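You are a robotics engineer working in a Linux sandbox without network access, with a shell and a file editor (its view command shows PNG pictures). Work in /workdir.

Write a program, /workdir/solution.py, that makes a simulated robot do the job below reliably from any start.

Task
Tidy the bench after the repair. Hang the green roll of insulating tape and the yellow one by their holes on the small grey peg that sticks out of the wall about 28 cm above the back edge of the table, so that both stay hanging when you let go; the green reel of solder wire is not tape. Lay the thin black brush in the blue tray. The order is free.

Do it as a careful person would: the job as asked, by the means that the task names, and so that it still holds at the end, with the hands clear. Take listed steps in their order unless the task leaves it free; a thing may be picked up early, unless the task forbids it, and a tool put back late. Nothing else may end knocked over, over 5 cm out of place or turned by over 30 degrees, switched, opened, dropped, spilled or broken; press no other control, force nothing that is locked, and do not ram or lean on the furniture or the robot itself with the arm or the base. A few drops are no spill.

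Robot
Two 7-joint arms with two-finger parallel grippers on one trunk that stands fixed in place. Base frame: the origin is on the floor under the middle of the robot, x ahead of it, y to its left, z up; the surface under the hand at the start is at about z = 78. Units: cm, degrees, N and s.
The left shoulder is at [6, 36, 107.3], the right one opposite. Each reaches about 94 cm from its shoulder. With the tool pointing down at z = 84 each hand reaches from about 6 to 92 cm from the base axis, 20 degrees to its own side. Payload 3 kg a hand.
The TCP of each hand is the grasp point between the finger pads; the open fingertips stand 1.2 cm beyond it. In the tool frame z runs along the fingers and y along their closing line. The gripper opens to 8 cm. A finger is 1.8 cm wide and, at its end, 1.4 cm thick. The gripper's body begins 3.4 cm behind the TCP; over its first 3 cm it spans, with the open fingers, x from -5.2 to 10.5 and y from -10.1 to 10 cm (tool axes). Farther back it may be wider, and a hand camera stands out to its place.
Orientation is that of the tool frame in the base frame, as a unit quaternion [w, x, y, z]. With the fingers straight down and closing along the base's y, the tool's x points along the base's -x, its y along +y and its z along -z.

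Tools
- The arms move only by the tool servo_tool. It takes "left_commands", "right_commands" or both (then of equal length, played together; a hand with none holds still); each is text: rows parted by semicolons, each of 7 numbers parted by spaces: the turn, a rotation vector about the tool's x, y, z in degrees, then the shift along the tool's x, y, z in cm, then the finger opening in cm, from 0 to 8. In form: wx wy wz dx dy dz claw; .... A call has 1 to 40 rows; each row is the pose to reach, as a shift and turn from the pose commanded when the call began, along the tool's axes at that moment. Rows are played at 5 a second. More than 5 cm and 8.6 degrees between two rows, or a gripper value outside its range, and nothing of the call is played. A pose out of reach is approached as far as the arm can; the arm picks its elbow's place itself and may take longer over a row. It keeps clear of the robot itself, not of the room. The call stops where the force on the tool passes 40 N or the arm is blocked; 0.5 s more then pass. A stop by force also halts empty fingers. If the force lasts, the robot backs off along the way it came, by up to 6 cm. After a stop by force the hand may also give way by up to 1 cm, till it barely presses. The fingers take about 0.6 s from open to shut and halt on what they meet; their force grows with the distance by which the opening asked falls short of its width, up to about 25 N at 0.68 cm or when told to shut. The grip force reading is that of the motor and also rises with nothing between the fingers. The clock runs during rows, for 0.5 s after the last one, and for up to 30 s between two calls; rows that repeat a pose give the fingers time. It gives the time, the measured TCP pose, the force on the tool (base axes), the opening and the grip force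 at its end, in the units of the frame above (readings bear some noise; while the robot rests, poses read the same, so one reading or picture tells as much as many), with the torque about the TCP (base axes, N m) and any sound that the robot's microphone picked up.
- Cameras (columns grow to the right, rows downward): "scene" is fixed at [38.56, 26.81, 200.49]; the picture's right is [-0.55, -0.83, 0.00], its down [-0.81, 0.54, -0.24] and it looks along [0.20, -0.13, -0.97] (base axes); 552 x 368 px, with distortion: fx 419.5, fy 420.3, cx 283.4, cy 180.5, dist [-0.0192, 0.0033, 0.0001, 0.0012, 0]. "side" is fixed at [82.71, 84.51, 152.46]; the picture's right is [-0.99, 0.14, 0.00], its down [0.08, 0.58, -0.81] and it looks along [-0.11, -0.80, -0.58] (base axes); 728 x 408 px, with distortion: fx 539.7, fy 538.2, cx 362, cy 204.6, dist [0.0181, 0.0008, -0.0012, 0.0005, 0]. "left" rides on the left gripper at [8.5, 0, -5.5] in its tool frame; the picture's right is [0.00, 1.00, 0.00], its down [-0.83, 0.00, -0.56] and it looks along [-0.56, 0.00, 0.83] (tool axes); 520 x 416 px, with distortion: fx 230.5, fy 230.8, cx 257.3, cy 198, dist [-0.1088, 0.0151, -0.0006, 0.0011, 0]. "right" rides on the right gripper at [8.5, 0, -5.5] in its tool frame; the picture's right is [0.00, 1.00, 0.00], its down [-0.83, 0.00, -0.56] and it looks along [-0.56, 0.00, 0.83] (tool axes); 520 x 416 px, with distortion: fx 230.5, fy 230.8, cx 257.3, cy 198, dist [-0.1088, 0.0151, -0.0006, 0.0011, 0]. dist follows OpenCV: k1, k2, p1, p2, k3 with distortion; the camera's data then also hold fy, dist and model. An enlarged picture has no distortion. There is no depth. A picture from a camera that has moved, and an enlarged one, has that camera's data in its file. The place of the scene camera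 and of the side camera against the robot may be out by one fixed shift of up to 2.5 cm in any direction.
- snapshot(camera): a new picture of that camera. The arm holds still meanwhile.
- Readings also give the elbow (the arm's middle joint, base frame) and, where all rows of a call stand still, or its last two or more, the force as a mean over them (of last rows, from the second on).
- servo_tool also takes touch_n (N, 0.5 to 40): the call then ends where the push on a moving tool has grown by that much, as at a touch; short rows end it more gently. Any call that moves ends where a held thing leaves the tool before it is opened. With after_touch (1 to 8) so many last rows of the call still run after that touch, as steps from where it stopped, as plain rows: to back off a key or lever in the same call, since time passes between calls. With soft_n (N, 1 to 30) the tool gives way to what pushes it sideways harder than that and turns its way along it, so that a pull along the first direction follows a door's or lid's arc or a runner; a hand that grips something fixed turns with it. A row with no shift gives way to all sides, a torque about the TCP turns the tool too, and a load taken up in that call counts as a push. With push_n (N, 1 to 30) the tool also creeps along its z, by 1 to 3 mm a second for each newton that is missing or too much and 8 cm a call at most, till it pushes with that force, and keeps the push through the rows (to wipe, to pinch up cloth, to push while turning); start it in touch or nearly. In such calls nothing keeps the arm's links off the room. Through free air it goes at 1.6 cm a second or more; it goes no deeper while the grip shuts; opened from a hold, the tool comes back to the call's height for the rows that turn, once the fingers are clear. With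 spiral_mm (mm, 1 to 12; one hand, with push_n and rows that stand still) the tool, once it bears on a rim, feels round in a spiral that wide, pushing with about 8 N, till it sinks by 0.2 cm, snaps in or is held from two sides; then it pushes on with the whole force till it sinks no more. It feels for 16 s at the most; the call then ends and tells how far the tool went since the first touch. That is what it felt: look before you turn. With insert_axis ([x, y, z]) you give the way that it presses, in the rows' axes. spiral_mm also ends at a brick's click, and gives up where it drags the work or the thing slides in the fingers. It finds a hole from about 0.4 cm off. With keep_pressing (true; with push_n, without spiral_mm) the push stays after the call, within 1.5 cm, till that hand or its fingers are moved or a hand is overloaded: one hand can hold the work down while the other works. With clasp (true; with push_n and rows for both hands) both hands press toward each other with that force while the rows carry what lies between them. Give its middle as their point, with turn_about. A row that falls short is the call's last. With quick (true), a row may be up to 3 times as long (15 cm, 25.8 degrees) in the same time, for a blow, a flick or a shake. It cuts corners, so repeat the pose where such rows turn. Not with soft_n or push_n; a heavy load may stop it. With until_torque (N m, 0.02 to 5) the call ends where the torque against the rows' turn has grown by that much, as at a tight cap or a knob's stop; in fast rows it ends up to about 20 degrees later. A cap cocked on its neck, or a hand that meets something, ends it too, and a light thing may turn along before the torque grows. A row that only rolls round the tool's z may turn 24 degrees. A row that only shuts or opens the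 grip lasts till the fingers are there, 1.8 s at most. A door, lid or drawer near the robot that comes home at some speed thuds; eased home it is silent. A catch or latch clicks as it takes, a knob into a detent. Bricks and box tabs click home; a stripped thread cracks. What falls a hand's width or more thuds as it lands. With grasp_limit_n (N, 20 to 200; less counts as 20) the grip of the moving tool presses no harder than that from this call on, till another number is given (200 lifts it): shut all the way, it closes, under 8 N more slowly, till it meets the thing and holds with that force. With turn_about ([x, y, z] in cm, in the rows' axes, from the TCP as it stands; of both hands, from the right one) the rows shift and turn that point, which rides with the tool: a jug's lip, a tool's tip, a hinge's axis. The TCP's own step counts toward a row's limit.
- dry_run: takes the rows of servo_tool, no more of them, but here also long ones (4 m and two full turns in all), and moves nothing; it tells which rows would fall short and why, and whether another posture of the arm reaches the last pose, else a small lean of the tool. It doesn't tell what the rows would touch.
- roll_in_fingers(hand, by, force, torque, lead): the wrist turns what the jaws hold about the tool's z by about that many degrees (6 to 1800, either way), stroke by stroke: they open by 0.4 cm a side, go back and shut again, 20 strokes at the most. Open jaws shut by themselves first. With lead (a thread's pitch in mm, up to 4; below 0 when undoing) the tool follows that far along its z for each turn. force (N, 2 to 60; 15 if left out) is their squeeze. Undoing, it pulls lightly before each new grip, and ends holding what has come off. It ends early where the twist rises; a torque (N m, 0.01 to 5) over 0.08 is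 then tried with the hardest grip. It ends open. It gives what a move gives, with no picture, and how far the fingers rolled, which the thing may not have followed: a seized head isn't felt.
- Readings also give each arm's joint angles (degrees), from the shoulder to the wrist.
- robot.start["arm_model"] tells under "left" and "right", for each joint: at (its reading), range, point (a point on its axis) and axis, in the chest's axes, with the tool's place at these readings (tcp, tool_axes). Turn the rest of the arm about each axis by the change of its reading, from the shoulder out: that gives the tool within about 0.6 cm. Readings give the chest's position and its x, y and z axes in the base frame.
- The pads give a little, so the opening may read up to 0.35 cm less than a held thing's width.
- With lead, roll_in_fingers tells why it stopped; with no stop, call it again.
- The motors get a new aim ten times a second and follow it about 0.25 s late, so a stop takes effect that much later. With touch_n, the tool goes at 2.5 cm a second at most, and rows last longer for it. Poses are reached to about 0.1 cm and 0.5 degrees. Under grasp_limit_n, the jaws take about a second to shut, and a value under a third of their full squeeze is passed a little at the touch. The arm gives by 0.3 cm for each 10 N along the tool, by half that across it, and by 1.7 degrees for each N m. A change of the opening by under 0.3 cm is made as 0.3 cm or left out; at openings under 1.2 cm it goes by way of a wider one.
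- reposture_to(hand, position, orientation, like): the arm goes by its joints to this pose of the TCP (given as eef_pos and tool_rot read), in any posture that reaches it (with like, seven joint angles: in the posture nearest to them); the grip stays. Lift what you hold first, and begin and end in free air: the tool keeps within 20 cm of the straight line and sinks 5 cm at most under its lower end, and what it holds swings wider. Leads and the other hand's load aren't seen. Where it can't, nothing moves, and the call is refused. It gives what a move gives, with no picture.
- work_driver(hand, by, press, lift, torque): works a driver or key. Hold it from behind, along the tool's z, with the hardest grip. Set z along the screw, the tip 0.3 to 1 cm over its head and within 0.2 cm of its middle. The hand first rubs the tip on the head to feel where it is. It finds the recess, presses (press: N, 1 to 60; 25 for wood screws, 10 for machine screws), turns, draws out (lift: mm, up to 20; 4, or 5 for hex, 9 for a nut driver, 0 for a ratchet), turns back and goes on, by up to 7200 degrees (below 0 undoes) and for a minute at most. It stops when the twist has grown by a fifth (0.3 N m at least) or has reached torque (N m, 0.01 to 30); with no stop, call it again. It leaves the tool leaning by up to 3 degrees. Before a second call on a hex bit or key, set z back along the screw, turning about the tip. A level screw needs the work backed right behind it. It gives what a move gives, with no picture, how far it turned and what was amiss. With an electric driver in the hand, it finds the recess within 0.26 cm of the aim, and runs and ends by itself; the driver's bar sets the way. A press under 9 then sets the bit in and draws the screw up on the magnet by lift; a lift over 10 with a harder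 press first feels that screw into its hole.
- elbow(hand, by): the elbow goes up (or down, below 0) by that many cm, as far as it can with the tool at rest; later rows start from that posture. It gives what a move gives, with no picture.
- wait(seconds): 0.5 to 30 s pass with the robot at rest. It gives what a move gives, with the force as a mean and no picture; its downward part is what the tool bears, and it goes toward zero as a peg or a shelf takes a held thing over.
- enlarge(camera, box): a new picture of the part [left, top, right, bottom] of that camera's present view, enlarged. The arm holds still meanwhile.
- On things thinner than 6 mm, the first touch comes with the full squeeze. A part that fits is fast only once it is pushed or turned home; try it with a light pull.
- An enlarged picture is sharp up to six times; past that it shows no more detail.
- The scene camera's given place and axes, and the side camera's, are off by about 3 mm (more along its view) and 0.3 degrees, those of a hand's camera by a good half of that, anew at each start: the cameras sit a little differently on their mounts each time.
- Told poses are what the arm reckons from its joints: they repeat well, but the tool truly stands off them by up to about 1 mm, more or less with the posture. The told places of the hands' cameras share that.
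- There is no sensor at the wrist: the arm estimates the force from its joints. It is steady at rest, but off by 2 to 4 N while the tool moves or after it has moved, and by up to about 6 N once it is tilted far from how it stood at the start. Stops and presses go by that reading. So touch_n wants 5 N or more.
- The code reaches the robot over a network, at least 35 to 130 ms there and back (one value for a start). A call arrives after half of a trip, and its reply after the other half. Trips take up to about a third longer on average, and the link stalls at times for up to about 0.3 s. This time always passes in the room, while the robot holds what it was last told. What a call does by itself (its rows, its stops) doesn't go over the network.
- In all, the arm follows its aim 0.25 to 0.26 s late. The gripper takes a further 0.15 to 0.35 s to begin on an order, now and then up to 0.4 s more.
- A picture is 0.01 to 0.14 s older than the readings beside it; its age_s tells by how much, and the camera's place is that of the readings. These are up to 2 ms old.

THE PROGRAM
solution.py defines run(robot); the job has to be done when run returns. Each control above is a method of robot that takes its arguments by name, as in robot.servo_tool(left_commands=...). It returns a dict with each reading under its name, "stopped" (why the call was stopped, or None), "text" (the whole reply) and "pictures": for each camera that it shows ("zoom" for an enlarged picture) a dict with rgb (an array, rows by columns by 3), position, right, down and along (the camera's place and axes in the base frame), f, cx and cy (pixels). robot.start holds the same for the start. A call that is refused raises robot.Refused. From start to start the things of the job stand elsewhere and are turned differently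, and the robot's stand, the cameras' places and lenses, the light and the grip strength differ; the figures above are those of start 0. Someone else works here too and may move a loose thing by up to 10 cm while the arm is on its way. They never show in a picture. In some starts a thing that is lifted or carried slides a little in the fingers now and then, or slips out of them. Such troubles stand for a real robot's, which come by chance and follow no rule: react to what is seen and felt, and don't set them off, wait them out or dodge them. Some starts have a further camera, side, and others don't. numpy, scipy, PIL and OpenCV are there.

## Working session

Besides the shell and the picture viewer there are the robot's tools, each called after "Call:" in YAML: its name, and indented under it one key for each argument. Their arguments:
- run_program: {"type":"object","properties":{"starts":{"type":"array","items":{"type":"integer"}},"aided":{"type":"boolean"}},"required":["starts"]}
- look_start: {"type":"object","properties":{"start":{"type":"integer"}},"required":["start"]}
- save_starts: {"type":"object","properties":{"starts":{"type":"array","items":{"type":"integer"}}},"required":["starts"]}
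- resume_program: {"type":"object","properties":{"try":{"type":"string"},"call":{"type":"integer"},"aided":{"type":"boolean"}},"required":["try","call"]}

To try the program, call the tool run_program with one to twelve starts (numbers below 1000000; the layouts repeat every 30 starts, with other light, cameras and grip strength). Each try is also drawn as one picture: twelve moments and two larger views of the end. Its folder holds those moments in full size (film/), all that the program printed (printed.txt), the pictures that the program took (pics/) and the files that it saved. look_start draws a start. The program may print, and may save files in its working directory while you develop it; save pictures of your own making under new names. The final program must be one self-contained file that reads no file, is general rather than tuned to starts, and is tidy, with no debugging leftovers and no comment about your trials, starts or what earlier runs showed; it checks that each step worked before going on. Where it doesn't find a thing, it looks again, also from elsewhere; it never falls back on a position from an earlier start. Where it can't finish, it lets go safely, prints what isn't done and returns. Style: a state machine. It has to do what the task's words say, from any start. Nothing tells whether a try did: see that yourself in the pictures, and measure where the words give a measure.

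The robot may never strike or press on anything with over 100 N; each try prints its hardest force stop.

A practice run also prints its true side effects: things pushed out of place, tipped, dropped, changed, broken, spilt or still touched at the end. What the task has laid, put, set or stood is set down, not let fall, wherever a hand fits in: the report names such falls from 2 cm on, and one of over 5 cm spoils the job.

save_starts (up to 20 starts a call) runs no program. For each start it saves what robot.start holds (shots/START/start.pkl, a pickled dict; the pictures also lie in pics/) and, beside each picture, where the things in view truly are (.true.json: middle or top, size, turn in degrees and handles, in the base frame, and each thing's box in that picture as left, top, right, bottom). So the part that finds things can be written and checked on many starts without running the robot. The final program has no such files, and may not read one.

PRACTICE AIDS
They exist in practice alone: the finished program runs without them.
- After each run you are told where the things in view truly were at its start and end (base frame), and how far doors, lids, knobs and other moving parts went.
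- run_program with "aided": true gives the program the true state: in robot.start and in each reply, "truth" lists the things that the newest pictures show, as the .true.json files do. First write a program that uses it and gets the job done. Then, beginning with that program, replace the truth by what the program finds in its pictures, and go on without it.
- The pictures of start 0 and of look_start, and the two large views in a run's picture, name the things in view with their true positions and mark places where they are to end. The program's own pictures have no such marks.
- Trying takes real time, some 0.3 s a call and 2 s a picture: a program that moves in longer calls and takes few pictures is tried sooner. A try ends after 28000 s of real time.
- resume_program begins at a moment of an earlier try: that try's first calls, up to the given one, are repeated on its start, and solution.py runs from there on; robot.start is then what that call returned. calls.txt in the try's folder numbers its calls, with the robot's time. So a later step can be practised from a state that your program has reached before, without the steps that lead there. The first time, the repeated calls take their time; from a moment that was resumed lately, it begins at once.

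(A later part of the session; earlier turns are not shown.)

```bash
cd /workdir; cat dev/parts/g_job.py
```

```text
# ---------------------------------------------------------------- the state machine

class State(Enum):
    NEXT_TASK = auto()
    FIND_PEG = auto()
    FIND_ROLL = auto()
    GRIP_ROLL = auto()
    CARRY_ROLL = auto()
    HANG_ROLL = auto()
    CHECK_ROLL = auto()
    FIND_TRAY = auto()
    FIND_BRUSH = auto()
    GRIP_BRUSH = auto()
    LAY_BRUSH = auto()
    CHECK_BRUSH = auto()
    RECOVER = auto()
    PUT_DOWN = auto()
    GIVE_UP = auto()
    FINISH = auto()
    DONE = auto()


@dataclass
class Task:
    """One thing to put away, and what is known about it so far."""
    name: str
    arm: Arm
    colour: str = None         # of a roll; None for the brush
    thing: Thing = None        # where it was last seen or lost
    points: np.ndarray = None  # the surfaces round it
    grip: Plan = None
    held: Thing = None         # how it sits in the tool frame, while the hand has it
    failed: tuple = ()         # the last poses at which gripping it or setting it down went wrong
    laid: bool = False
    done: bool = False
    tries: int = 0
    trouble: str = 'not tried'


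class Job:
    """Each state is a method that returns the next state. A setback in any of them leads to RECOVER."""

    MAX_TRIES = 20
    WALL_LOOKOUTS = (38, 22, 6, 54, -10)
    ROLL_LOOKOUTS = ((72, 22), (72, 0), (72, 44), (48, 22), (90, 22), (48, 48), (48, -4), (28, 22))
    TRAY_LOOKOUTS = ((34, -30), (34, -4), (34, -56), (56, -30), (56, -4))
    BRUSH_LOOKOUTS = ((33, 0), (33, -26), (33, 20), (52, 0), (52, -26), (33, -50))
    PEG_VIEWPOINTS = ((20, 0, 12, 35, -45), (15, -1, 4, 58, -90), (21, -4, 0, 48, -60))  # see at_peg

    def __init__(self, robot):
        self.robot = robot
        self.left, self.right = Arm(robot, 'left'), Arm(robot, 'right')
        self.tasks = [Task('the green roll', self.left, 'green'), Task('the yellow roll', self.left, 'yellow'),
                      Task('the brush', self.right)]
        self.task = None
        self.attempt = None   # the pose that the present state has chosen
        self.peg = self.tray = None
        self.tray_bare = self.tray_taken = self.tray_points = None
        self.clearing = None  # where a roll has lain flat, and the surfaces round that place

    def run(self):
        state = State.NEXT_TASK
        while state is not State.DONE:
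            self.attempt = None
            try:
                state = getattr(self, state.name.lower())()
            except (Setback, self.robot.Refused) as setback:
                state = self.after_setback(state, setback)

    def after_setback(self, state, setback):
        if state is State.FINISH:
            return State.DONE
        task = self.task
        task.tries, task.trouble = task.tries + getattr(setback, 'COST', 1), str(setback)
        if self.attempt:
            task.failed = task.failed[-3:] + (self.attempt,)
        print(f'Setback with {task.name}: {setback}.')
        if state is State.GIVE_UP:
            return State.FINISH
        stuck = state in (State.RECOVER, State.PUT_DOWN) and task.tries > self.MAX_TRIES
        return State.GIVE_UP if stuck else State.RECOVER

    # ---- shared steps

    def next_task(self):
        task = next((task for task in self.tasks if not task.done and task.tries < self.MAX_TRIES), None)
        if task is None:
            return State.FINISH
        self.task = task
        idle = self.right if task.arm is self.left else self.left
        if idle.pose.off(idle.parked) > 2:
            idle.park()
        if task.colour:
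            return State.FIND_ROLL if self.peg else State.FIND_PEG
        return State.FIND_TRAY

    def views_to_search(self, last_seen, lookouts):
        """Views with the place that each is of: where the thing was last, the lookouts, then the fixed cameras."""
        arm, places = self.task.arm, [at_height(lookout, TABLE_Z) for lookout in lookouts]
        for place in ([last_seen.centre] if last_seen else []) + places:
            yield arm.look_from(arm.vantage(place)), place
        for camera in ('scene', 'side'):
            if camera in self.robot.start.get('pictures', {}):
                arm.park()
                yield View(self.robot.snapshot(camera=camera)['pictures'][camera], camera), places[0]

    def choose(self, plans, points, way_in, most=18):
        """The plan that keeps the hand clearest, among those that the arm can follow and that cost at most `most`."""
        task, arm = self.task, self.task.arm
        obstacles, width = obstacles_in(points), 2 * (ROLL_RADIUS if task.colour else HANDLE_RADIUS)
        rated = []
        for plan in plans:
            strain = arm.strain(plan.pose)
            if plan.cost + strain < np.inf:
                near = obstacles[np.linalg.norm((obstacles - plan.pose.at)[:, :2], axis=1) < 18]
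                again = sum(max(4 - plan.pose.off(pose), 0) for pose in task.failed)
                cost = plan.cost + strain + again + crowding(plan.pose, (plan.opening, width), near)
                rated.append(plan._replace(cost=cost))
        beyond_reach = []
        for plan in sorted(rated, key=lambda plan: plan.cost):
            if plan.cost > most or len(beyond_reach) > 25:
                break
            if all(plan.pose.off(pose) > 0.8 for pose in beyond_reach):
                if arm.reaches(*way_in(plan.pose), plan.pose):
                    self.attempt = plan.pose
                    return plan
                beyond_reach.append(plan.pose)
        raise Setback('there is no room within reach for the hand')

    @staticmethod
    def way_down(pose):
        """Where the hand turns, clear of what stands at the back of the bench, and where it starts its way in."""
        hover = pose.backed(9)
        return Pose(np.array([min(hover.at[0], 76), hover.at[1], hover.at[2] + 6]), pose.axes), hover

    def see(self, guess, **options):
        """The task's thing in a new picture, fitted from a guess."""
        views = [self.task.arm.look()]
        finder = RollFinder(views, self.task.colour) if self.task.colour else BrushFinder(views)
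        return finder.fit(guess, **options)

    def see_unmoved(self, leeway):
        """The thing as it lies now, which must be about where it was last seen."""
        last = self.task.thing
        seen = self.see(last, hold_z=2, hold_axis=1e4)
        shift = (seen.centre - last.centre) * [1, 1, 0]
        if not self.task.colour:  # the brush's ends may be out of sight, so a shift along it counts for less
            shift -= 0.75 * (shift @ last.axis) * last.axis
        if seen.score < 0.2 * last.score or np.linalg.norm(shift) > leeway:
            raise Setback('it is not seen to lie where it did')
        return seen._replace(centre=last.centre + shift)

    def take(self, widths):
        """Closes the fingers on the thing, after seeing from above and from close by that it is still there."""
        task, arm = self.task, self.task.arm
        arm.opening = task.grip.opening
        turning, hover = self.way_down(task.grip.pose)
        arm.go(turning)
        arm.advance(hover)
        seen = self.see_unmoved(1.2)
        pose = Pose(task.grip.pose.at + seen.centre - task.thing.centre, hover.axes)
        task.thing = seen
        short = arm.feel(pose)
        seen = self.see_unmoved(0.7)
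        if short > 0.5:
            raise Setback('the hand met something on its way down')
        task.grip, task.held, task.laid = task.grip._replace(pose=arm.pose), seen.in_tool(arm.pose), False
        arm.jaws(0)
        if not widths[0] < arm.width < widths[1]:
            self.let_go(task.grip.opening)
            raise Setback('the fingers did not close on it as they should')

    def note_hold(self, **options):
        """Sees how the thing sits in the fingers; tells whether the picture showed it well."""
        task, pose = self.task, self.task.arm.pose
        seen = self.see(task.held.in_base(pose), **options)
        if seen.score > 0.45:
            task.held = seen.in_tool(pose)
        return seen.score > 0.45

    def let_go(self, opening):
        task, arm = self.task, self.task.arm
        task.thing = task.held.in_base(arm.pose)
        arm.jaws(opening)
        if arm.width < opening - 0.5:
            arm.jaws(opening)
        task.held = None

    def recover(self):
        """Gets the hand out into free air; what it still holds is then put down."""
        task, arm = self.task, self.task.arm
        if task.held:
            arm.jaws(0)
            if arm.width < (1.3 if task.colour else 0.35):
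                self.let_go(2.0)
        arm.retreat()
        if task.held:
            return State.PUT_DOWN
        if arm.pose.at[2] < TABLE_Z + 16:
            arm.move(Pose(at_height(arm.pose.at, TABLE_Z + 16), arm.pose.axes))
        if task.colour and self.peg and (not task.thing or np.linalg.norm(task.thing.centre - self.peg.centre) < 10):
            return State.CHECK_ROLL
        if task.tries % 3 == 0:
            arm.park()
        return State.NEXT_TASK

    def put_down(self):
        """Sets the held thing down on the table: the brush where it lay, a roll flat on a bare spot."""
        task, arm = self.task, self.task.arm
        plan = task.grip
        if task.colour:
            near, points = self.clearing
            plan = self.choose(roll_rests(task.held, points, near), points, self.way_down)
        height = max(arm.pose.at[2], plan.pose.at[2] + 10)
        arm.go(Pose(at_height(arm.pose.at, height), arm.pose.axes), self.way_down(plan.pose)[0])
        arm.advance(plan.pose.backed(6))
        if arm.feel(plan.pose) > 1.8:
            raise Setback('the hand met something as it put it down')
        self.let_go(plan.opening)
        arm.retreat()
        return State.NEXT_TASK

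    def give_up(self):
        """Lowers what the hand still holds until it rests on something, and lets go there."""
        task, arm = self.task, self.task.arm
        if task.held:
            arm.feel(Pose(at_height(arm.pose.at, TABLE_Z + 1.5), arm.pose.axes), touch=8)
            self.let_go(task.grip.opening)
        arm.retreat()
        return State.NEXT_TASK

    def finish(self):
        for task in self.tasks:
            if not task.done:
                print(f'Not done: {task.name} is not put away ({task.trouble}).')
        for arm in (self.left, self.right):
            arm.retreat()
            arm.park()
        return State.DONE

    # ---- the rolls

    @staticmethod
    def at_peg(peg, out, aside, up, pitch, roll):
        """A pose placed from the peg's flange and facing the wall."""
        yaw = np.degrees(np.arctan2(-peg.axis[1], -peg.axis[0]))
        return Pose(peg_point(peg, out, up) + aside * heading(yaw + 90), orient(yaw, pitch, roll))

    def way_to_peg(self, peg):
        """The hand turns on its side as it rises, so that its camera keeps to the right of the peg."""
        return self.at_peg(peg, 26.5, -4, -3, 25, -45), self.at_peg(peg, 18.5, -2, 3, 50, -90)

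    def peg_views(self, peg):
        """Enlarged views of the peg, each from another side."""
        for viewpoint in self.PEG_VIEWPOINTS:
            view = self.left.look_from(self.at_peg(peg, *viewpoint))
            yield enlarged(self.robot, view, peg_point(peg, 4, 0), 7)

    def find_peg(self):
        arm, views = self.left, []
        for y in self.WALL_LOOKOUTS:
            views.append(arm.look_from(Pose(np.array([70.0, y, PEG_Z + 14]), orient(0, 26))))
            guesses = [guess for guess in peg_guesses(views)[:3] if views[-1].sees(guess.centre[None])[0]]
            fits = (fit_peg([enlarged(self.robot, views[-1], peg_point(guess, 3, 0), 7)], guess) for guess in guesses)
            rough = next((Thing(fit.centre, -X) for fit in fits if fit.score > 0.6), None)
            if rough:
                peg = fit_peg(list(self.peg_views(rough)), rough)
                arm.move(self.way_to_peg(rough)[0])
                if peg.score > 0.6:
                    self.peg = peg
                    return State.FIND_ROLL
        raise NotFound('the peg is not in sight')

    def find_roll(self):
        task, arm = self.task, self.task.arm
        for view, place in self.views_to_search(task.thing, self.ROLL_LOOKOUTS):
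            rough = RollFinder([view], task.colour).search(place, 45)
            if rough.score < 0.3:
                continue
            views = arm.look_round(rough.centre)
            roll = RollFinder(views, task.colour).search(rough.centre, 12)
            if roll.score < 0.7 or roll.axis[2] < 0.7:
                roll = RollFinder([views[0], *arm.look_aslant(rough.centre, 14)], task.colour).search(rough.centre, 12)
            if roll.score < 0.55:
                continue
            task.thing, task.points = roll, apart_from_roll(survey(views, roll.centre), roll)
            lies_well = roll.axis[2] > 0.98 and roll.centre[2] < TABLE_Z + 1.4 and roll.centre[0] < 80
            if lies_well or not self.clearing:
                self.clearing = roll.centre, vacated(task.points, roll.centre)
            return State.GRIP_ROLL
        task.thing = None
        raise NotFound('it is not in sight on the bench')

    def grip_roll(self):
        task = self.task
        task.grip = self.choose(roll_grips(task.thing), task.points, self.way_down)
        self.take(widths=(5.4, 6.7))
        task.arm.retreat(1)
        self.check_roll_hold(1.3)
        task.arm.retreat()
        return State.CARRY_ROLL

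    def check_roll_hold(self, depth):
        """The roll must sit square in the fingers, with its middle no further than `depth` beyond the TCP."""
        task = self.task
        if not self.note_hold() or task.arm.width < 5.4:
            raise Setback('it is not seen to be in the fingers as it was gripped')
        centre, axis = task.held.centre, task.held.axis
        if abs(axis[2]) < np.cos(np.radians(24)) or abs(centre[0]) > 1.2 or centre[2] > depth:
            raise Setback('it sits askew or too far out in the fingers to be hung')

    def threading(self, out, up):
        """The pose that has the held roll's middle this far out from the peg's flange, and this far up."""
        pose = self.at_peg(self.peg, out, 0, up, 70, -90)
        centre = self.task.held.centre
        return Pose(pose.at - pose.axes @ [centre[0], 0, max(centre[2], 0.6)], pose.axes)

    def carry_roll(self):
        arm = self.task.arm
        first, second = self.way_to_peg(self.peg)
        arm.go(first)
        arm.advance(second, self.threading(PEG_TIP[0] + 3.0, PEG_TIP[1] + 1.0))
        self.check_roll_hold(2.3)
        return State.HANG_ROLL

    def hang_roll(self):
        """Passes the hole over the hook, and lets go once the roll is seen to be round the rod."""
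        task, arm = self.task, self.task.arm
        arm.advance(self.threading(PEG_TIP[0] + 2.0, PEG_TIP[1] + 0.7))
        if arm.feel(self.threading(PEG_BEND[0], PEG_BEND[1] + 0.1), touch=8, step=0.7) < 0.5:
            arm.feel(self.threading(PEG_BEND[0] - 1.8, -0.25), touch=8, step=0.7)
        self.note_hold()
        if not is_near_rod(self.peg, task.held.in_base(arm.pose), 0.3, HOLE_RADIUS, PEG_BEND[0] - 0.7):
            raise Setback('it did not go onto the peg')
        self.let_go(8.0)
        arm.retreat()
        return State.CHECK_ROLL

    def check_roll(self):
        """Looks at the peg: the roll must hang from it, and the tape of one hung earlier must show behind."""
        task = self.task
        earlier = [other for other in self.tasks if other.colour and other.done]
        for view in self.peg_views(self.peg):
            task.done = task.done or hangs_on(self.peg, view, task.colour)
            earlier = [other for other in earlier if not shows_on(self.peg, view, other.colour)]
            if task.done and not earlier:
                break
        task.arm.move(self.way_to_peg(self.peg)[0])
        for fallen in earlier + ([] if task.done else [task]):
            fallen.done, fallen.thing = False, Thing(at_height(peg_point(self.peg, 10, 0), TABLE_Z), UP)
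        if not task.done:
            raise Setback('it is not seen hanging on the peg')
        return State.NEXT_TASK

    # ---- the brush

    def find_tray(self):
        arm = self.task.arm
        for view, place in self.views_to_search(self.tray, self.TRAY_LOOKOUTS):
            rough = search_tray(view, place, 22)
            if rough.score < 0.45:
                continue
            views = arm.look_round(rough.centre, back=3)
            tray = search_tray(views[0], rough.centre, 10)
            if tray.score > 0.55:
                self.tray, self.tray_points = tray, survey(views, tray.centre)
                self.tray_bare, self.tray_taken = tray_floor(views[0], tray)
                return State.FIND_BRUSH
        raise NotFound('the tray is not in sight')

    def likeliest_brush(self, view, place, within):
        """Judges the dark bars of a view by enlarged pictures of them."""
        fits = []
        for bar in BrushFinder([view]).bars(place, within):
            fits.append(BrushFinder([enlarged(self.robot, view, bar.centre, 11)]).fit_bar(bar))
            if fits[-1].score > 0.8:
                break
        return best_of(fits)

    def find_brush(self):
        task, arm = self.task, self.task.arm
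        for view, place in self.views_to_search(task.thing, self.BRUSH_LOOKOUTS):
            rough = self.likeliest_brush(view, place, 30)
            if rough.score < 0.35:
                continue
            views = arm.look_round(rough.centre)
            brush = BrushFinder(views).search(rough.centre, 10)
            if brush.score < 0.85:
                closer = [enlarged(self.robot, view, rough.centre, 12) for view in arm.look_aslant(rough.centre, 8)]
                brush = best_of([brush, BrushFinder(closer).search(rough.centre, 6)])
            expected = task.thing and np.linalg.norm(brush.centre - task.thing.centre) < 13
            if brush.score < (0.5 if expected else 0.72):
                continue
            task.thing = brush
            task.points, self.tray_points, self.tray_taken = (
                apart_from_brush(points, brush)
                for points in (survey(views, brush.centre), self.tray_points, self.tray_taken))
            task.points = np.vstack([task.points, tray_walls(self.tray)])
            task.done = task.laid and lies_in(self.tray, brush)
            return State.NEXT_TASK if task.done else State.GRIP_BRUSH
        task.thing = None
        raise NotFound('it is not in sight')

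    def grip_brush(self):
        """Takes the brush, unless it lies in the tray already where no hand fits in."""
        task = self.task
        inside = lies_in(self.tray, task.thing)
        try:
            task.grip = self.choose(brush_grips(task.thing), task.points, self.way_down, most=5 if inside else 18)
        except Setback:
            if inside:
                return State.CHECK_BRUSH
            raise
        self.take(widths=(0.35, 1.7))
        return State.LAY_BRUSH

    def lay_brush(self):
        """Carries the brush low over the bench, and lets go when it rests on the tray's floor."""
        task, arm = self.task, self.task.arm
        start = arm.pose
        arm.trail.clear()
        arm.go(Pose(at_height(start.at, max(start.at[2] + 3, TABLE_Z + 6.5)), start.axes), step=1.5)
        self.note_hold(hold_z=3, hold_axis=30)
        plan = self.choose(brush_rests(task.held, self.tray, self.tray_taken), self.tray_points,
                           lambda pose: [pose.raised(5)])
        height = carrying_height(task.held, start.at, plan.pose.at, np.vstack([task.points, self.tray_points]))
        arm.go(Pose(at_height(start.at, max(height, arm.pose.at[2])), start.axes),
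               Pose(at_height(plan.pose.at, height), plan.pose.axes))
        if not floor_unchanged(arm.look(), arm.pose, self.tray_bare, self.tray_taken):
            raise Setback('the tray is no longer where it was seen')
        if arm.feel(plan.pose, touch=8, step=1.0) > 1.8:
            raise Setback('the hand met something on its way into the tray')
        self.let_go(plan.opening)
        task.laid = True
        arm.retreat()
        return State.CHECK_BRUSH

    def check_brush(self):
        task, arm = self.task, self.task.arm
        view = arm.look_from(arm.vantage(self.tray.centre, back=3))
        tray = search_tray(view, self.tray.centre, 10)
        finder = BrushFinder([enlarged(self.robot, view, task.thing.centre, 11)])
        brush = finder.fit(task.thing, hold_z=1e3, hold_axis=1e5)
        task.done = tray.score > 0.55 and brush.score > 0.6 and lies_in(tray, brush)
        if not task.done:
            raise Setback('it is not seen lying in the tray')
        return State.NEXT_TASK


def run(robot):
    Job(robot).run()
```

```bash
cd /workdir; ls runs/015_start10; sed -n '/INJECT/,$p' runs/015_start10/log.txt | grep -E "found|plan|see |SETBACK|stopped|truth.*anti" | cut -c1-200 | head -90
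```

```text
calls.txt
film
film.png
log.txt
meta.pkl
pics
printed.txt
solution.py
      truth anti[36.8, -9.8, 84.3]/-41/0
      truth anti[31.4, -24.1, 84.3]/0/0 part[32.0, -37.0, 80.0]/0/0
      truth anti[31.2, -22.7, 78.6]/-1/90
!! SETBACK LAY_BRUSH the held thing left the tool
   found [ 31.25 -22.43  78.8 ] [ 1.   -0.05 -0.  ] 0.71
   plan [ 31.75 -22.45  79.8 ] yaw -3 z [-0.  0. -1.] 3.6 cost 11.75
   see [ 31.23 -22.42  78.82] [ 1.   -0.04  0.  ] 0.78 tool [ 0.57 -0.07 10.02]
  #132 servo r 166.3 [31.82, -22.44, 83.25] w 3.65 [-40, -44, 91, 168, 79, 44, -20] F [-0.7, -0.6, 1.6] stopped in row 6 (right hand): the force on the tool passed its limit at 40 N (the readings are 
   see [ 31.19 -22.42  78.79] [ 1.   -0.05  0.  ] 0.84 tool [ 0.64 -0.03  4.46]
!! SETBACK GRIP_BRUSH the hand met something on its way down
   found [ 31.22 -22.35  78.8 ] [ 1.   -0.04  0.  ] 0.7
   plan [ 33.52 -22.44  79.8 ] yaw -2 z [ 0. -0. -1.] 3.6 cost 11.86
   see [ 31.3 -22.4  78.8] [ 1.   -0.04  0.  ] 0.82 tool [ 2.19 -0.03  9.97]
  #178 servo r 218.6 [33.6, -22.41, 83.23] w 3.58 [-46, -36, 92, 166, 73, 38, -20] F [-0.9, 0.2, 1.9] stopped in row 6 (right hand): the force on the tool changed by as much as was asked; the commande
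   see [ 31.29 -22.39  78.78] [ 1.   -0.04  0.  ] 0.82 tool [ 2.32 -0.09  4.44]
!! SETBACK GRIP_BRUSH the hand met something on its way down
   found [ 31.21 -22.34  78.8 ] [ 1.   -0.03  0.  ] 0.72
   plan [ 27.71 -22.22  79.8 ] yaw -2 z [ 0. -0. -1.] 3.6 cost 13.3
   see [ 31.08 -22.4   78.8 ] [ 1.   -0.04  0.  ] 0.9 tool [-3.38 -0.12  9.92]
  #224 servo r 268.8 [27.62, -22.32, 83.23] w 3.6 [-26, -72, 95, 173, 92, 72, -16] F [-0.5, 0.1, 2.5] stopped in row 6 (right hand): the force on the tool changed by as much as was asked; the commande
   see [ 30.88 -22.43  78.82] [ 1.   -0.04  0.  ] 0.81 tool [-3.27  0.05  4.4 ]
!! SETBACK GRIP_BRUSH the hand met something on its way down
   found [ 31.25 -22.34  78.8 ] [ 1.   -0.04  0.  ] 0.7
   plan [ 27.75 -22.2   79.8 ] yaw -2 z [ 0. -0. -1.] 3.6 cost 17.09
   see [ 30.92 -22.45  78.8 ] [ 1.   -0.04  0.  ] 0.86 tool [-3.06 -0.1  10.06]
  #269 servo r 323.6 [27.6, -22.27, 83.24] w 3.62 [-26, -72, 95, 173, 92, 72, -17] F [-0.4, -2.0, 1.3] stopped in row 6 (right hand): the force on the tool changed by as much as was asked; the command
   see [ 30.93 -22.43  78.81] [ 1.   -0.04  0.  ] 0.85 tool [-3.36 -0.04  4.41]
!! SETBACK GRIP_BRUSH the hand met something on its way down
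   found [ 31.27 -22.34  78.8 ] [ 1.   -0.04  0.  ] 0.77
   plan [ 33.57 -22.42  79.8 ] yaw -2 z [ 0. -0. -1.] 3.6 cost 15.68
   see [ 31.28 -22.39  78.81] [ 1.   -0.04  0.  ] 0.78 tool [ 2.18 -0.07  9.98]
  #315 servo r 377.0 [33.61, -22.39, 83.26] w 3.58 [-44, -69, 95, 164, 89, 68, -25] F [-1.3, -0.2, 1.5] stopped in row 6 (right hand): the force on the tool changed by as much as was asked; the comman
   see [ 31.28 -22.38  78.77] [ 1.   -0.04  0.  ] 0.79 tool [ 2.33 -0.07  4.49]
!! SETBACK GRIP_BRUSH the hand met something on its way down
   found [ 31.23 -22.31  78.8 ] [ 1.   -0.04  0.  ] 0.72
   plan [ 31.73 -22.33  79.8 ] yaw -2 z [ 0. -0. -1.] 3.6 cost 13.44
   see [ 31.23 -22.38  78.81] [ 1.   -0.04  0.  ] 0.76 tool [ 0.52 -0.08  9.91]
  #360 servo r 429.6 [31.79, -22.35, 83.23] w 3.6 [-39, -67, 95, 167, 89, 66, -23] F [0.8, -0.8, 1.6] stopped in row 6 (right hand): the force on the tool changed by as much as was asked; the commande
   see [ 31.22 -22.42  78.8 ] [ 1.   -0.04  0.  ] 0.84 tool [ 0.58 -0.07  4.42]
!! SETBACK GRIP_BRUSH the hand met something on its way down
   found [ 31.22 -22.34  78.8 ] [ 1.   -0.04  0.  ] 0.73
   plan [ 31.72 -22.36  79.8 ] yaw -2 z [ 0. -0. -1.] 3.6 cost 15.71
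   see [ 31.2  -22.39  78.8 ] [ 1.   -0.04  0.  ] 0.77 tool [ 0.61 -0.08 10.  ]
  #405 servo r 481.0 [31.75, -22.34, 83.23] w 3.55 [-39, -62, 94, 167, 87, 62, -22] F [-0.5, -1.0, 0.7] stopped in row 6 (right hand): the force on the tool changed by as much as was asked; the comman
   see [ 31.21 -22.42  78.78] [ 1.   -0.04  0.  ] 0.84 tool [ 0.56 -0.1   4.45]
!! SETBACK GRIP_BRUSH the hand met something on its way down
   found [ 31.2  -22.33  78.8 ] [ 1.   -0.04  0.  ] 0.77
   plan [ 27.7  -22.21  79.8 ] yaw -2 z [ 0. -0. -1.] 3.6 cost 17.88
   see [ 31.02 -22.42  78.81] [ 1.   -0.04  0.  ] 0.91 tool [-3.17 -0.03  9.98]
   see [ 31.05 -22.44  78.81] [ 1.   -0.04  0.  ] 0.88 tool [-3.14 -0.19  8.83]
!! SETBACK GRIP_BRUSH the hand met something on its way down
   found [ 31.22 -22.34  78.8 ] [ 1.   -0.04  0.  ] 0.76
   plan [ 27.73 -22.21  79.8 ] yaw -2 z [ 0. -0. -1.] 3.6 cost 16.78
   see [ 31.08 -22.41  78.8 ] [ 1.   -0.04  0.  ] 0.86 tool [-3.32 -0.17 10.03]
  #498 servo r 580.8 [27.68, -22.3, 83.24] w 3.65 [-26, -72, 95, 174, 93, 71, -17] F [-1.5, -0.6, 1.0] stopped in row 6 (right hand): the force on the tool changed by as much as was asked; the command
   see [ 30.92 -22.4   78.81] [ 1.   -0.04  0.  ] 0.78 tool [-3.24  0.01  4.43]
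!! SETBACK GRIP_BRUSH the hand met something on its way down
   found [ 31.2  -22.34  78.8 ] [ 1.   -0.04  0.  ] 0.71
   plan [ 33.5  -22.42  79.8 ] yaw -2 z [ 0. -0. -1.] 3.6 cost 17.11
   see [ 31.27 -22.36  78.81] [ 1.   -0.04  0.  ] 0.76 tool [ 2.24 -0.03 10.07]
  #543 servo r 627.9 [33.5, -22.51, 83.27] w 3.6 [-44, -66, 95, 165, 88, 66, -25] F [0.0, -1.1, 2.1] stopped in row 6 (right hand): the force on the tool changed by as much as was asked; the commanded
   see [ 31.28 -22.39  78.79] [ 1.   -0.04  0.  ] 0.81 tool [2.21 0.03 4.49]
!! SETBACK GRIP_BRUSH the hand met something on its way down
   found [ 31.27 -22.36  78.8 ] [ 1.   -0.04  0.  ] 0.76
   plan [ 31.77 -22.37  79.8 ] yaw -2 z [ 0. -0. -1.] 3.6 cost 15.4
   see [ 31.22 -22.39  78.8 ] [ 1.   -0.04  0.  ] 0.82 tool [ 0.61 -0.1   9.94]
  #589 servo r 678.1 [31.81, -22.35, 83.25] w 3.58 [-39, -66, 94, 167, 89, 65, -23] F [0.0, -1.1, 3.3] stopped in row 6 (right hand): the force on the tool changed by as much as was asked; the command
   see [ 31.21 -22.41  78.79] [ 1.   -0.04  0.  ] 0.83 tool [ 0.62 -0.1   4.46]
!! SETBACK GRIP_BRUSH the hand met something on its way down
   found [ 31.26 -22.41  78.8 ] [ 1.   -0.05 -0.  ] 0.69
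   plan [ 31.76 -22.44  79.8 ] yaw -3 z [-0.  0. -1.] 3.6 cost 15.37
   see [ 31.21 -22.39  78.81] [ 1.   -0.04  0.  ] 0.77 tool [ 0.6  -0.04  9.93]
  #634 servo r 726.9 [31.78, -22.38, 83.25] w 3.58 [-39, -61, 94, 168, 87, 61, -22] F [-0.4, 0.0, 0.8] stopped in row 6 (right hand): the force on the tool changed by as much as was asked; the command
   see [ 31.19 -22.43  78.8 ] [ 1.   -0.05  0.  ] 0.78 tool [ 0.6  -0.1   4.45]
!! SETBACK GRIP_BRUSH the hand met something on its way down
   found [ 31.25 -22.42  78.8 ] [ 1.   -0.05 -0.  ] 0.7
   plan [ 27.76 -22.24  79.8 ] yaw -3 z [-0.  0. -1.] 3.6 cost 15.41
   see [ 31.01 -22.41  78.8 ] [ 1.   -0.04  0.  ] 0.85 tool [-3.23 -0.08 10.03]
  #679 servo r 771.9 [27.66, -22.3, 83.26] w 3.65 [-26, -72, 95, 174, 93, 72, -16] F [-1.1, -0.8, 3.3] stopped in row 6 (right hand): the force on the tool changed by as much as was asked; the command
   see [ 30.92 -22.41  78.81] [ 1.   -0.04  0.  ] 0.83 tool [-3.28  0.06  4.44]
!! SETBACK GRIP_BRUSH the hand met something on its way down
   found [ 31.24 -22.33  78.8 ] [ 1.   -0.04  0.  ] 0.69
!! SETBACK GRIP_BRUSH there is no room within reach for the hand
   found [ 31.23 -22.34  78.8 ] [ 1.   -0.04  0.  ] 0.7
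!! SETBACK GRIP_BRUSH there is no room within reach for the hand
   found [ 31.21 -22.34  78.8 ] [ 1.   -0.04  0.  ] 0.74
   plan [ 27.72 -22.21  79.8 ] yaw -2 z [ 0. -0. -1.] 3.6 cost 16.11
   see [ 31.12 -22.52  78.84] [ 1.   -0.05  0.  ] 0.81 tool [-3.31 -0.29  9.94]
   see [ 31.06 -22.43  78.81] [ 1.   -0.04  0.  ] 0.93 tool [-3.21 -0.19  8.84]
!! SETBACK GRIP_BRUSH the hand met something on its way down
```

```bash
cd /workdir; cat dev/parts/d_brush.py dev/parts/e_cloud.py
```

```text
# ---------------------------------------------------------------- the brush

def brush_parts(centre, axis, eye, radii):
    """The outline of the brush's handle, of its head, and of its two ends."""
    tail, neck, nose = (centre + along * axis for along in (-BRUSH_HALF, BRUSH_NECK, BRUSH_HALF))
    across = np.linspace(-0.3, 0.3, 5)[:, None] * unit(np.cross(axis, eye - centre))
    return (rod_sides(tail + 0.3 * axis, neck - 0.4 * axis, radii[0], eye, 22),
            rod_sides(neck + 0.4 * axis, nose - 0.3 * axis, radii[1], eye, 10),
            np.vstack([tail + across, nose + across]))


class BrushFinder(Finder):
    """Finds the brush: a straight black bar of the right length with a wider head. Its axis runs to the head."""

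    FLAT, ON_SIDE = (HANDLE_RADIUS, HEAD_RADIUS), (0.27, 0.6)  # half the width of its handle and of its head
    radii = FLAT

    @staticmethod
    def masks(view):
        blueness, light = view.blueness(), view.rgb.mean(-1)
        light = light / max(np.median(light[view.clear > 0]), 1) if view.clear.any() else light
        return [(blueness > -0.2) & (blueness < blue) & (light < bright)
                for blue, bright in ((0.12, 0.9), (0.11, 1.4), (0.06, 0.75), (0.19, 0.75))]

    def outline(self, centre, axis, eye):
        return np.vstack(brush_parts(centre, axis, eye, self.radii))

    def rate(self, brush, view, field):
        """How well a view shows the brush against a blue ground (0 to 1), and how much that view counts."""
        spine = brush.centre + np.linspace(0.4 - BRUSH_HALF, BRUSH_HALF - 0.4, 40)[:, None] * brush.axis
        seen = view.sees(spine).mean()
        if seen < 0.3:
            return 0.0, 0.0
        handle, head, ends = (outline_match(part, view, field, slack) for part, slack in
                              zip(brush_parts(brush.centre, brush.axis, view.eye, self.radii), (0.1, 0.1, 0.5)))
        flanks = np.split(rod_sides(spine[0], spine[-1], 1.3, view.eye, 20), 2)
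        apart = min(view.share((view.blueness() > 0.1) & (field > 0), flank) for flank in flanks)
        shape = (0.5 * handle + 0.25 * head + 0.25 * ends) ** 1.5
        return view.share(field < 0, spine) ** 2 * shape * min(0.6 + apart, 1.0), seen

    def fit(self, guess, **options):
        """The brush lying flat, or else on its side."""
        self.radii = self.FLAT
        flat = super().fit(guess, **options)
        if flat.score > 0.75:
            return flat
        self.radii = self.ON_SIDE
        return best_of([flat, super().fit(guess, **options)])

    def bars(self, near, within, count=4):
        """The places on the table that look most like a lone black bar; near ones are favoured."""
        view, field = self.field_sets[0][0]
        grid = at_height(near, TABLE_Z + BRUSH_HEIGHT) + square(within + BRUSH_HALF, 0.25)
        black = view.sample(np.float32(field < 0) * view.clear, grid)
        offsets, yaws, responses = square(BRUSH_HALF + 2, 0.25), np.arange(0, 180, 3), []
        for yaw in yaws:
            along, across = np.abs(offsets @ heading(yaw)), np.abs(offsets @ heading(yaw + 90))
            parts = ((1.0, (along < BRUSH_HALF) & (across < 0.45)),
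                     (-0.9, (along < BRUSH_HALF) & (np.abs(across - 1.3) < 0.4)),
                     (-0.3, (np.abs(along - BRUSH_HALF - 0.9) < 0.6) & (across < 0.6)))
            responses.append(cv2.filter2D(black, -1, np.float32(sum(w * part / part.sum() for w, part in parts)),
                                          borderType=cv2.BORDER_CONSTANT))
        best, which = np.max(responses, 0), np.argmax(responses, 0)
        peaks = (best == ndimage.maximum_filter(best, 25)) & (best > 0.2)
        bars = [Thing(grid[i, j], heading(yaws[which[i, j]]), best[i, j]) for i, j in np.argwhere(peaks)]
        return sorted(bars, key=lambda bar: 0.01 * np.linalg.norm(bar.centre - near) - bar.score)[:count]

    def fit_bar(self, bar):
        """The brush where a bar was seen: lying on the table, or else propped on something."""
        best = best_of(self.fit(bar._replace(axis=way * bar.axis), hold_z=1e3, hold_axis=1e5) for way in (1, -1))
        if best.score > 0.85 or len(self.views) == 1:
            return best
        raised = [Thing(self.along_sight(bar.centre, TABLE_Z + height), way * bar.axis)
                  for height in (1.0, 2.5, 4.5) for way in (1, -1)]
        free = best_of(self.fit(guess) for guess in raised)
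        return free if free.score > best.score + 0.04 and free.centre[2] > TABLE_Z + BRUSH_HEIGHT else best

    def search(self, near, within):
        return best_of(self.fit_bar(bar) for bar in self.bars(near, within))


# ---------------------------------------------------------------- the tray

def tray_axes(tray):
    """Columns: across the tray, along it, and up."""
    return np.stack([tray.axis, np.cross(UP, tray.axis), UP], 1)


def tray_walls(tray):
    """Points on the tray's walls, which are too plain to show in a survey."""
    offsets = square(TRAY_HALF[1], 0.2).reshape(-1, 3)
    beyond = (np.abs(offsets[:, :2]) - TRAY_HALF).max(1)
    rim = tray.centre + offsets[np.abs(beyond + 0.2) < 0.3] @ tray_axes(tray).T
    return np.vstack([rim - down * UP for down in (0, 0.3, 0.6, 0.9, 1.5)])


def match_tray(view, near, within, yaws, step):
    """The best place for the tray's rim: plain blue inside it, and the patterned cloth just outside."""
    offsets = np.abs(square(TRAY_HALF[1] + 2, step)[..., :2]) - TRAY_HALF
    inside = offsets.max(-1) < -0.5
    blue = np.float32(view.blueness() > 0.15) * view.clear
    trays = []
    for yaw in yaws:
        grid = at_height(near, TABLE_Z + TRAY_RIM) + square(within + TRAY_HALF[1] + 2, step) @ turn(UP, yaw).T
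        shade = cv2.GaussianBlur(np.log(view.sample(view.rgb, grid).mean(-1) + 10), (0, 0), 0.2 / step)
        rough = [np.clip(np.abs(slope) / 0.15, 0, 1) for slope in np.gradient(shade, step)]
        layers = [(view.sample(blue, grid) * (1 - np.maximum(*rough)), inside / inside.sum())]
        for run in (0, 1):
            beyond = offsets[..., 1 - run]
            band = (np.abs(beyond) < 1.3) & (offsets[..., run] < -2)
            layers.append((rough[run], band * np.clip(beyond / step, -1, 1) / band.sum()))
        response = sum(cv2.filter2D(np.float32(layer), -1, np.float32(kernel), borderType=cv2.BORDER_CONSTANT)
                       for layer, kernel in layers)
        peak = np.unravel_index(np.argmax(response), response.shape)
        trays.append(Thing(grid[peak], heading(yaw), float(response[peak])))
    return best_of(trays)


def search_tray(view, near, within):
    rough = match_tray(view, near, within, np.arange(-90, 90, 6), 0.4)
    yaw = np.degrees(np.arctan2(rough.axis[1], rough.axis[0]))
    return match_tray(view, rough.centre, 2, yaw + np.arange(-5, 6), 0.15)


# ---------------------------------------------------------------- what stands round a thing

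def survey(views, near, half=21.0, step=0.2):
    """Points on the surfaces round a place, found where views from different spots look alike."""
    def texture(view, points):
        shade = view.sample(view.rgb.mean(-1), points)
        shade = np.tanh((shade - cv2.GaussianBlur(shade, (0, 0), 1.5)) / 3)
        return shade, cv2.GaussianBlur(shade * shade, (0, 0), 1.8) + 0.03

    first, heights = views[0], TABLE_Z + np.arange(-1.0, 15, 0.33)
    table = at_height(near, TABLE_Z) + square(half, step)
    drift = (table - first.eye) / (TABLE_Z - first.eye[2])
    shade, power = texture(first, table)
    likeness = []
    for z in heights:
        layer, marks = table + drift * (z - TABLE_Z), []
        for view in views[1:]:
            other, other_power = texture(view, layer)
            mark = cv2.GaussianBlur(shade * other, (0, 0), 1.8) / np.sqrt(power * other_power)
            marks.append(np.where(view.sees(layer), mark, 0.3))
        likeness.append(np.sort(marks, 0)[1:].mean(0))
    likeness = ndimage.gaussian_filter(np.array(likeness), (0.6, 0.7, 0.7))
    level = likeness[1:-1].argmax(0) + 1
    below, best, above = (np.take_along_axis(likeness, level[None] + k, 0)[0] for k in (-1, 0, 1))
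    rival = np.where(np.abs(np.arange(len(heights))[:, None, None] - level) > 5, likeness, -1).max(0)
    z = heights[level] + 0.33 * np.clip((above - below) / np.maximum(4 * best - 2 * (above + below), 1e-3), -0.5, 0.5)
    sure = first.sees(table) & (best > 0.45) & (best > rival + 0.12)
    without_specks = cv2.filterSpeckles(np.int16(np.where(sure, 10 * z, 0)), 0, 50, 4)[0]
    sure = (without_specks > 0) & (np.abs(z - ndimage.median_filter(z, 7)) < 0.5)
    points = (table + drift * (z - TABLE_Z)[..., None])[sure]
    low = points[points[:, 2] < TABLE_Z + 0.6, 2]
    return points + UP * (TABLE_Z - np.median(low)) if len(low) > 500 else points


def obstacles_in(points):
    """The points that stand above the table; what rises to the survey's top is taken to go on upward."""
    tall = points[points[:, 2] > TABLE_Z + 12]
    return np.vstack([points[points[:, 2] > TABLE_Z + 0.4]] + [tall + rise * UP for rise in (4, 8, 12)])


def apart_from_roll(points, roll):
    along = (points - roll.centre) @ roll.axis
    out = np.linalg.norm(points - roll.centre - along[:, None] * roll.axis, axis=1)
    return points[(out > ROLL_RADIUS + 0.6) | (np.abs(along) > ROLL_HALF + 0.9)]


def apart_from_brush(points, brush):
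    along = np.clip((points - brush.centre) @ brush.axis, -BRUSH_HALF, BRUSH_HALF)
    return points[np.linalg.norm(points - brush.centre - along[:, None] * brush.axis, axis=1) > 1.25]


def vacated(points, place):
    """The surfaces once the roll has left this place, with a block wherever the survey found nothing."""
    points = np.vstack([points, at_height(place, TABLE_Z) + square(ROLL_RADIUS, 0.2).reshape(-1, 3)])
    cells = at_height(place, TABLE_Z + 8) + square(27, 0.6).reshape(-1, 3)
    return np.vstack([points, cells[cKDTree(points[:, :2]).query(cells[:, :2])[0] > 2.0]])


def lowest_corner(pose, boxes):
    return pose.at[2] + (boxes * pose.axes[2]).min(1).sum(1).min()


def crowding(pose, openings, obstacles):
    """How hard the hand, coming in along its z, would run into things; about 1 for a graze."""
    fingers = np.vstack([finger_boxes(opening) for opening in openings])
    if lowest_corner(pose, fingers) < TABLE_Z + 0.1 or lowest_corner(pose, BODY_BOXES) < TABLE_Z + 1:
        return np.inf
    local, cost = pose.to_tool(obstacles), 0.0
    for boxes, margin, weight in ((fingers, 0.5, 0.02), (BODY_BOXES, 1.0, 0.03)):
        low, high = boxes[:, :1], boxes[:, 1:]
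        close = local[np.all(local < boxes.max((0, 1)) + margin, axis=1)]
        gap = np.maximum((close - high).max(-1), (low - close)[..., :2].max(-1)).min(0)
        cost += weight * np.sum(np.clip(1 - gap / margin, 0, 2) ** 2)
    return cost


# ---------------------------------------------------------------- ways to grip and to set down

class Plan(NamedTuple):
    """A pose at which to grip or let go, the opening to use there, and what speaks against it."""
    pose: Pose
    opening: float
    cost: float


def axes_from(closing, pointing):
    return np.stack([np.cross(closing, pointing), closing, pointing], 1)


def lifted_clear(pose, floor, opening):
    """The pose, raised as far as the fingertips need to clear a floor."""
    return pose.raised(max(floor + 0.2 - lowest_corner(pose, finger_boxes(opening)), 0))


def roll_grips(roll):
    """Grips across the roll's outside. Those along its axis leave the hole free for the peg."""
    for closing, lean in itertools.product(ring(roll.axis, 24), range(-90, 91, 15)):
        pointing = turn(closing, lean) @ -roll.axis
        slant = angle(pointing, -UP)
        if slant > 46:
            continue
        for depth in (0.3, 0.6, 1.0, 1.35):
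            pose = lifted_clear(Pose(roll.centre - depth * pointing, axes_from(closing, pointing)), TABLE_Z, 8)
            shallow = pose.to_tool(roll.centre)[2] - 0.55
            cost = 0.03 * min(abs(lean), 45) + 1.5 * (abs(lean) > 15) + 0.015 * slant
            cost += shallow + 3 * max(shallow, 0) ** 2
            if shallow < 0.9:
                yield Plan(pose, 8.0, cost)
                yield Plan(pose, 7.3, cost + 0.4)


def roll_rests(held, points, near):
    """Poses that set a held roll down on bare table, as flat as the hand can."""
    spots = (at_height(near, TABLE_Z) + square(12, 1.5)).reshape(-1, 3)
    table = points[np.abs(points[:, 2] - TABLE_Z) < 0.4]
    room = cKDTree(np.vstack([obstacles_in(points), 1e3 * X])[:, :2]).query(spots[:, :2], k=6)[0][:, -1]
    bare = cKDTree(table[:, :2]).query_ball_point(spots[:, :2], 5.0, return_length=True) / 1960
    costs = np.maximum(6.5 - room, 0) + 4 * np.maximum(0.8 - bare, 0) + 0.05 * np.linalg.norm(spots - near, axis=1)
    for spot in np.argsort(costs)[:4]:
        for yaw, pitch in itertools.product(range(-120, 121, 30), (0, 15, 30, 42, -15, -30)):
            axes = orient(yaw, pitch)
            upright = abs((axes @ held.axis)[2])
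            height = ROLL_HALF * upright + ROLL_RADIUS * np.sqrt(max(1 - upright ** 2, 0)) + 0.15
            pose = lifted_clear(Pose(spots[spot] + height * UP - axes @ held.centre, axes), TABLE_Z, 8)
            if upright > 0.4:
                yield Plan(pose, 8.0, costs[spot] + height + 0.01 * abs(pitch))


def brush_grips(brush):
    """Grips across the handle and square to it; best near the brush's middle."""
    level = unit(np.cross(UP, brush.axis))
    pointing = unit(np.cross(level, brush.axis))
    for way, along, depth in itertools.product((1, -1), (0.5, 2.3, -1.5, -3.5, -5.0, -6.5), (0.6, 1.0)):
        at = brush.centre + along * brush.axis - depth * pointing
        pose = lifted_clear(Pose(at, axes_from(way * level, pointing)), TABLE_Z, 4)
        for opening in (3.6, 2.2):
            yield Plan(pose, opening, 0.25 * abs(along - 0.5) + 2 * (depth - 0.6) + 0.4 * (opening < 3))


def floor_blue(view, floor):
    """Marks the pixels that are about as strongly blue as most points of the tray's floor."""
    strength = view.rgb[..., 2] - view.rgb[..., 0]
    seen = view.sees(floor)
    return strength > 0.42 * (np.median(view.sample(strength, floor)[seen]) if seen.any() else np.inf)


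def tray_floor(view, tray):
    """Points on the tray's floor: those that are bare, and those on which something lies."""
    offsets = square(TRAY_HALF[1], 0.2)
    grid = at_height(tray.centre, TABLE_Z + TRAY_FLOOR) + offsets @ tray_axes(tray).T
    inside = np.all(np.abs(offsets[..., :2]) < TRAY_HALF - 1.5, axis=-1) & view.sees(grid)
    taken = ndimage.binary_opening(view.sample(np.float32(floor_blue(view, grid[inside])), grid) < 0.5)
    return grid[inside & ~taken], grid[inside & taken]


def brush_rests(held, tray, taken):
    """Poses that lay a held brush on the tray's floor, with it and the fingers clear of walls and contents."""
    def wall_room(points):
        return (TRAY_HALF - 0.4 - np.abs((points - tray.centre) @ tray_axes(tray))[..., :2]).min(-1)

    contents = cKDTree(np.vstack([taken, 1e3 * X])[:, :2])
    spine = held.centre + np.linspace(-BRUSH_HALF, BRUSH_HALF, 13)[:, None] * held.axis
    tips, knuckles = (np.array([[x, y, 0] for x in (-0.9, 0.9) for y in (-out, out)]) for out in (2.4, 3.3))
    height = TABLE_Z + TRAY_FLOOR + 1.35
    spots = (at_height(tray.centre, height) + square(10, 0.4) @ tray_axes(tray).T).reshape(-1, 1, 3)
    for yaw in range(0, 360, 15):
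        axes = tray_axes(tray) @ orient(yaw)
        brush_at, tips_at, knuckles_at = (spots + part @ axes.T for part in (spine, tips, knuckles))
        walls = np.minimum(wall_room(brush_at).min(1) - 1.2, wall_room(knuckles_at).min(1))
        things = np.minimum(contents.query(brush_at[..., :2])[0].min(1) - HEAD_RADIUS,
                            contents.query(tips_at[..., :2])[0].min(1))
        costs = np.where(walls > 0.3, 2 * np.clip(1.1 - walls, 0, 1) + 2 * np.clip(0.9 - things, 0, 1.5), np.inf)
        costs += 0.02 * np.linalg.norm(spots[:, 0] - tray.centre, axis=1)
        for _ in range(3):
            best = np.argmin(costs)
            yield Plan(Pose(spots[best, 0], axes), 1.9, costs[best])
            costs[np.linalg.norm(spots[:, 0] - spots[best], axis=1) < 4] = np.inf


def carrying_height(held, start, end, points):
    """The lowest height of the TCP at which the held brush clears the tray's rim and all else on its way."""
    track = cKDTree(np.linspace(start, end, 30)[:, :2])
    sweep = BRUSH_HALF + abs(held.centre[0]) + 0.5
    heights = np.sort(np.append(points[track.query(points[:, :2])[0] < sweep, 2], TABLE_Z))
    hang = max(held.centre[2] + BRUSH_HALF * abs(held.axis[2]) + HEAD_RADIUS, 1.2)
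    return max(heights[-25:][0], TABLE_Z + TRAY_RIM + 0.3) + hang + 1.2


def floor_unchanged(view, hand, bare, taken):
    """Whether, to both sides of the held brush, the tray's floor is still blue where it was bare and only there."""
    def blue_share(points, otherwise):
        points = points[np.abs(unit(points - view.eye) @ hand.axes[:, 1]) > 0.2]
        enough = len(points) > 150 and view.sees(points).sum() > 150
        return view.share(floor_blue(view, bare), points) if enough else otherwise

    return blue_share(bare, 1) > 0.88 and blue_share(taken, 0) < 0.35


def lies_in(tray, brush):
    ends = (brush.centre + np.outer((-BRUSH_HALF, BRUSH_HALF), brush.axis) - tray.centre) @ tray_axes(tray)
    return bool(np.all(np.abs(ends[:, :2]) < TRAY_HALF - 0.2) and np.all(ends[:, 2] < -0.8))
```

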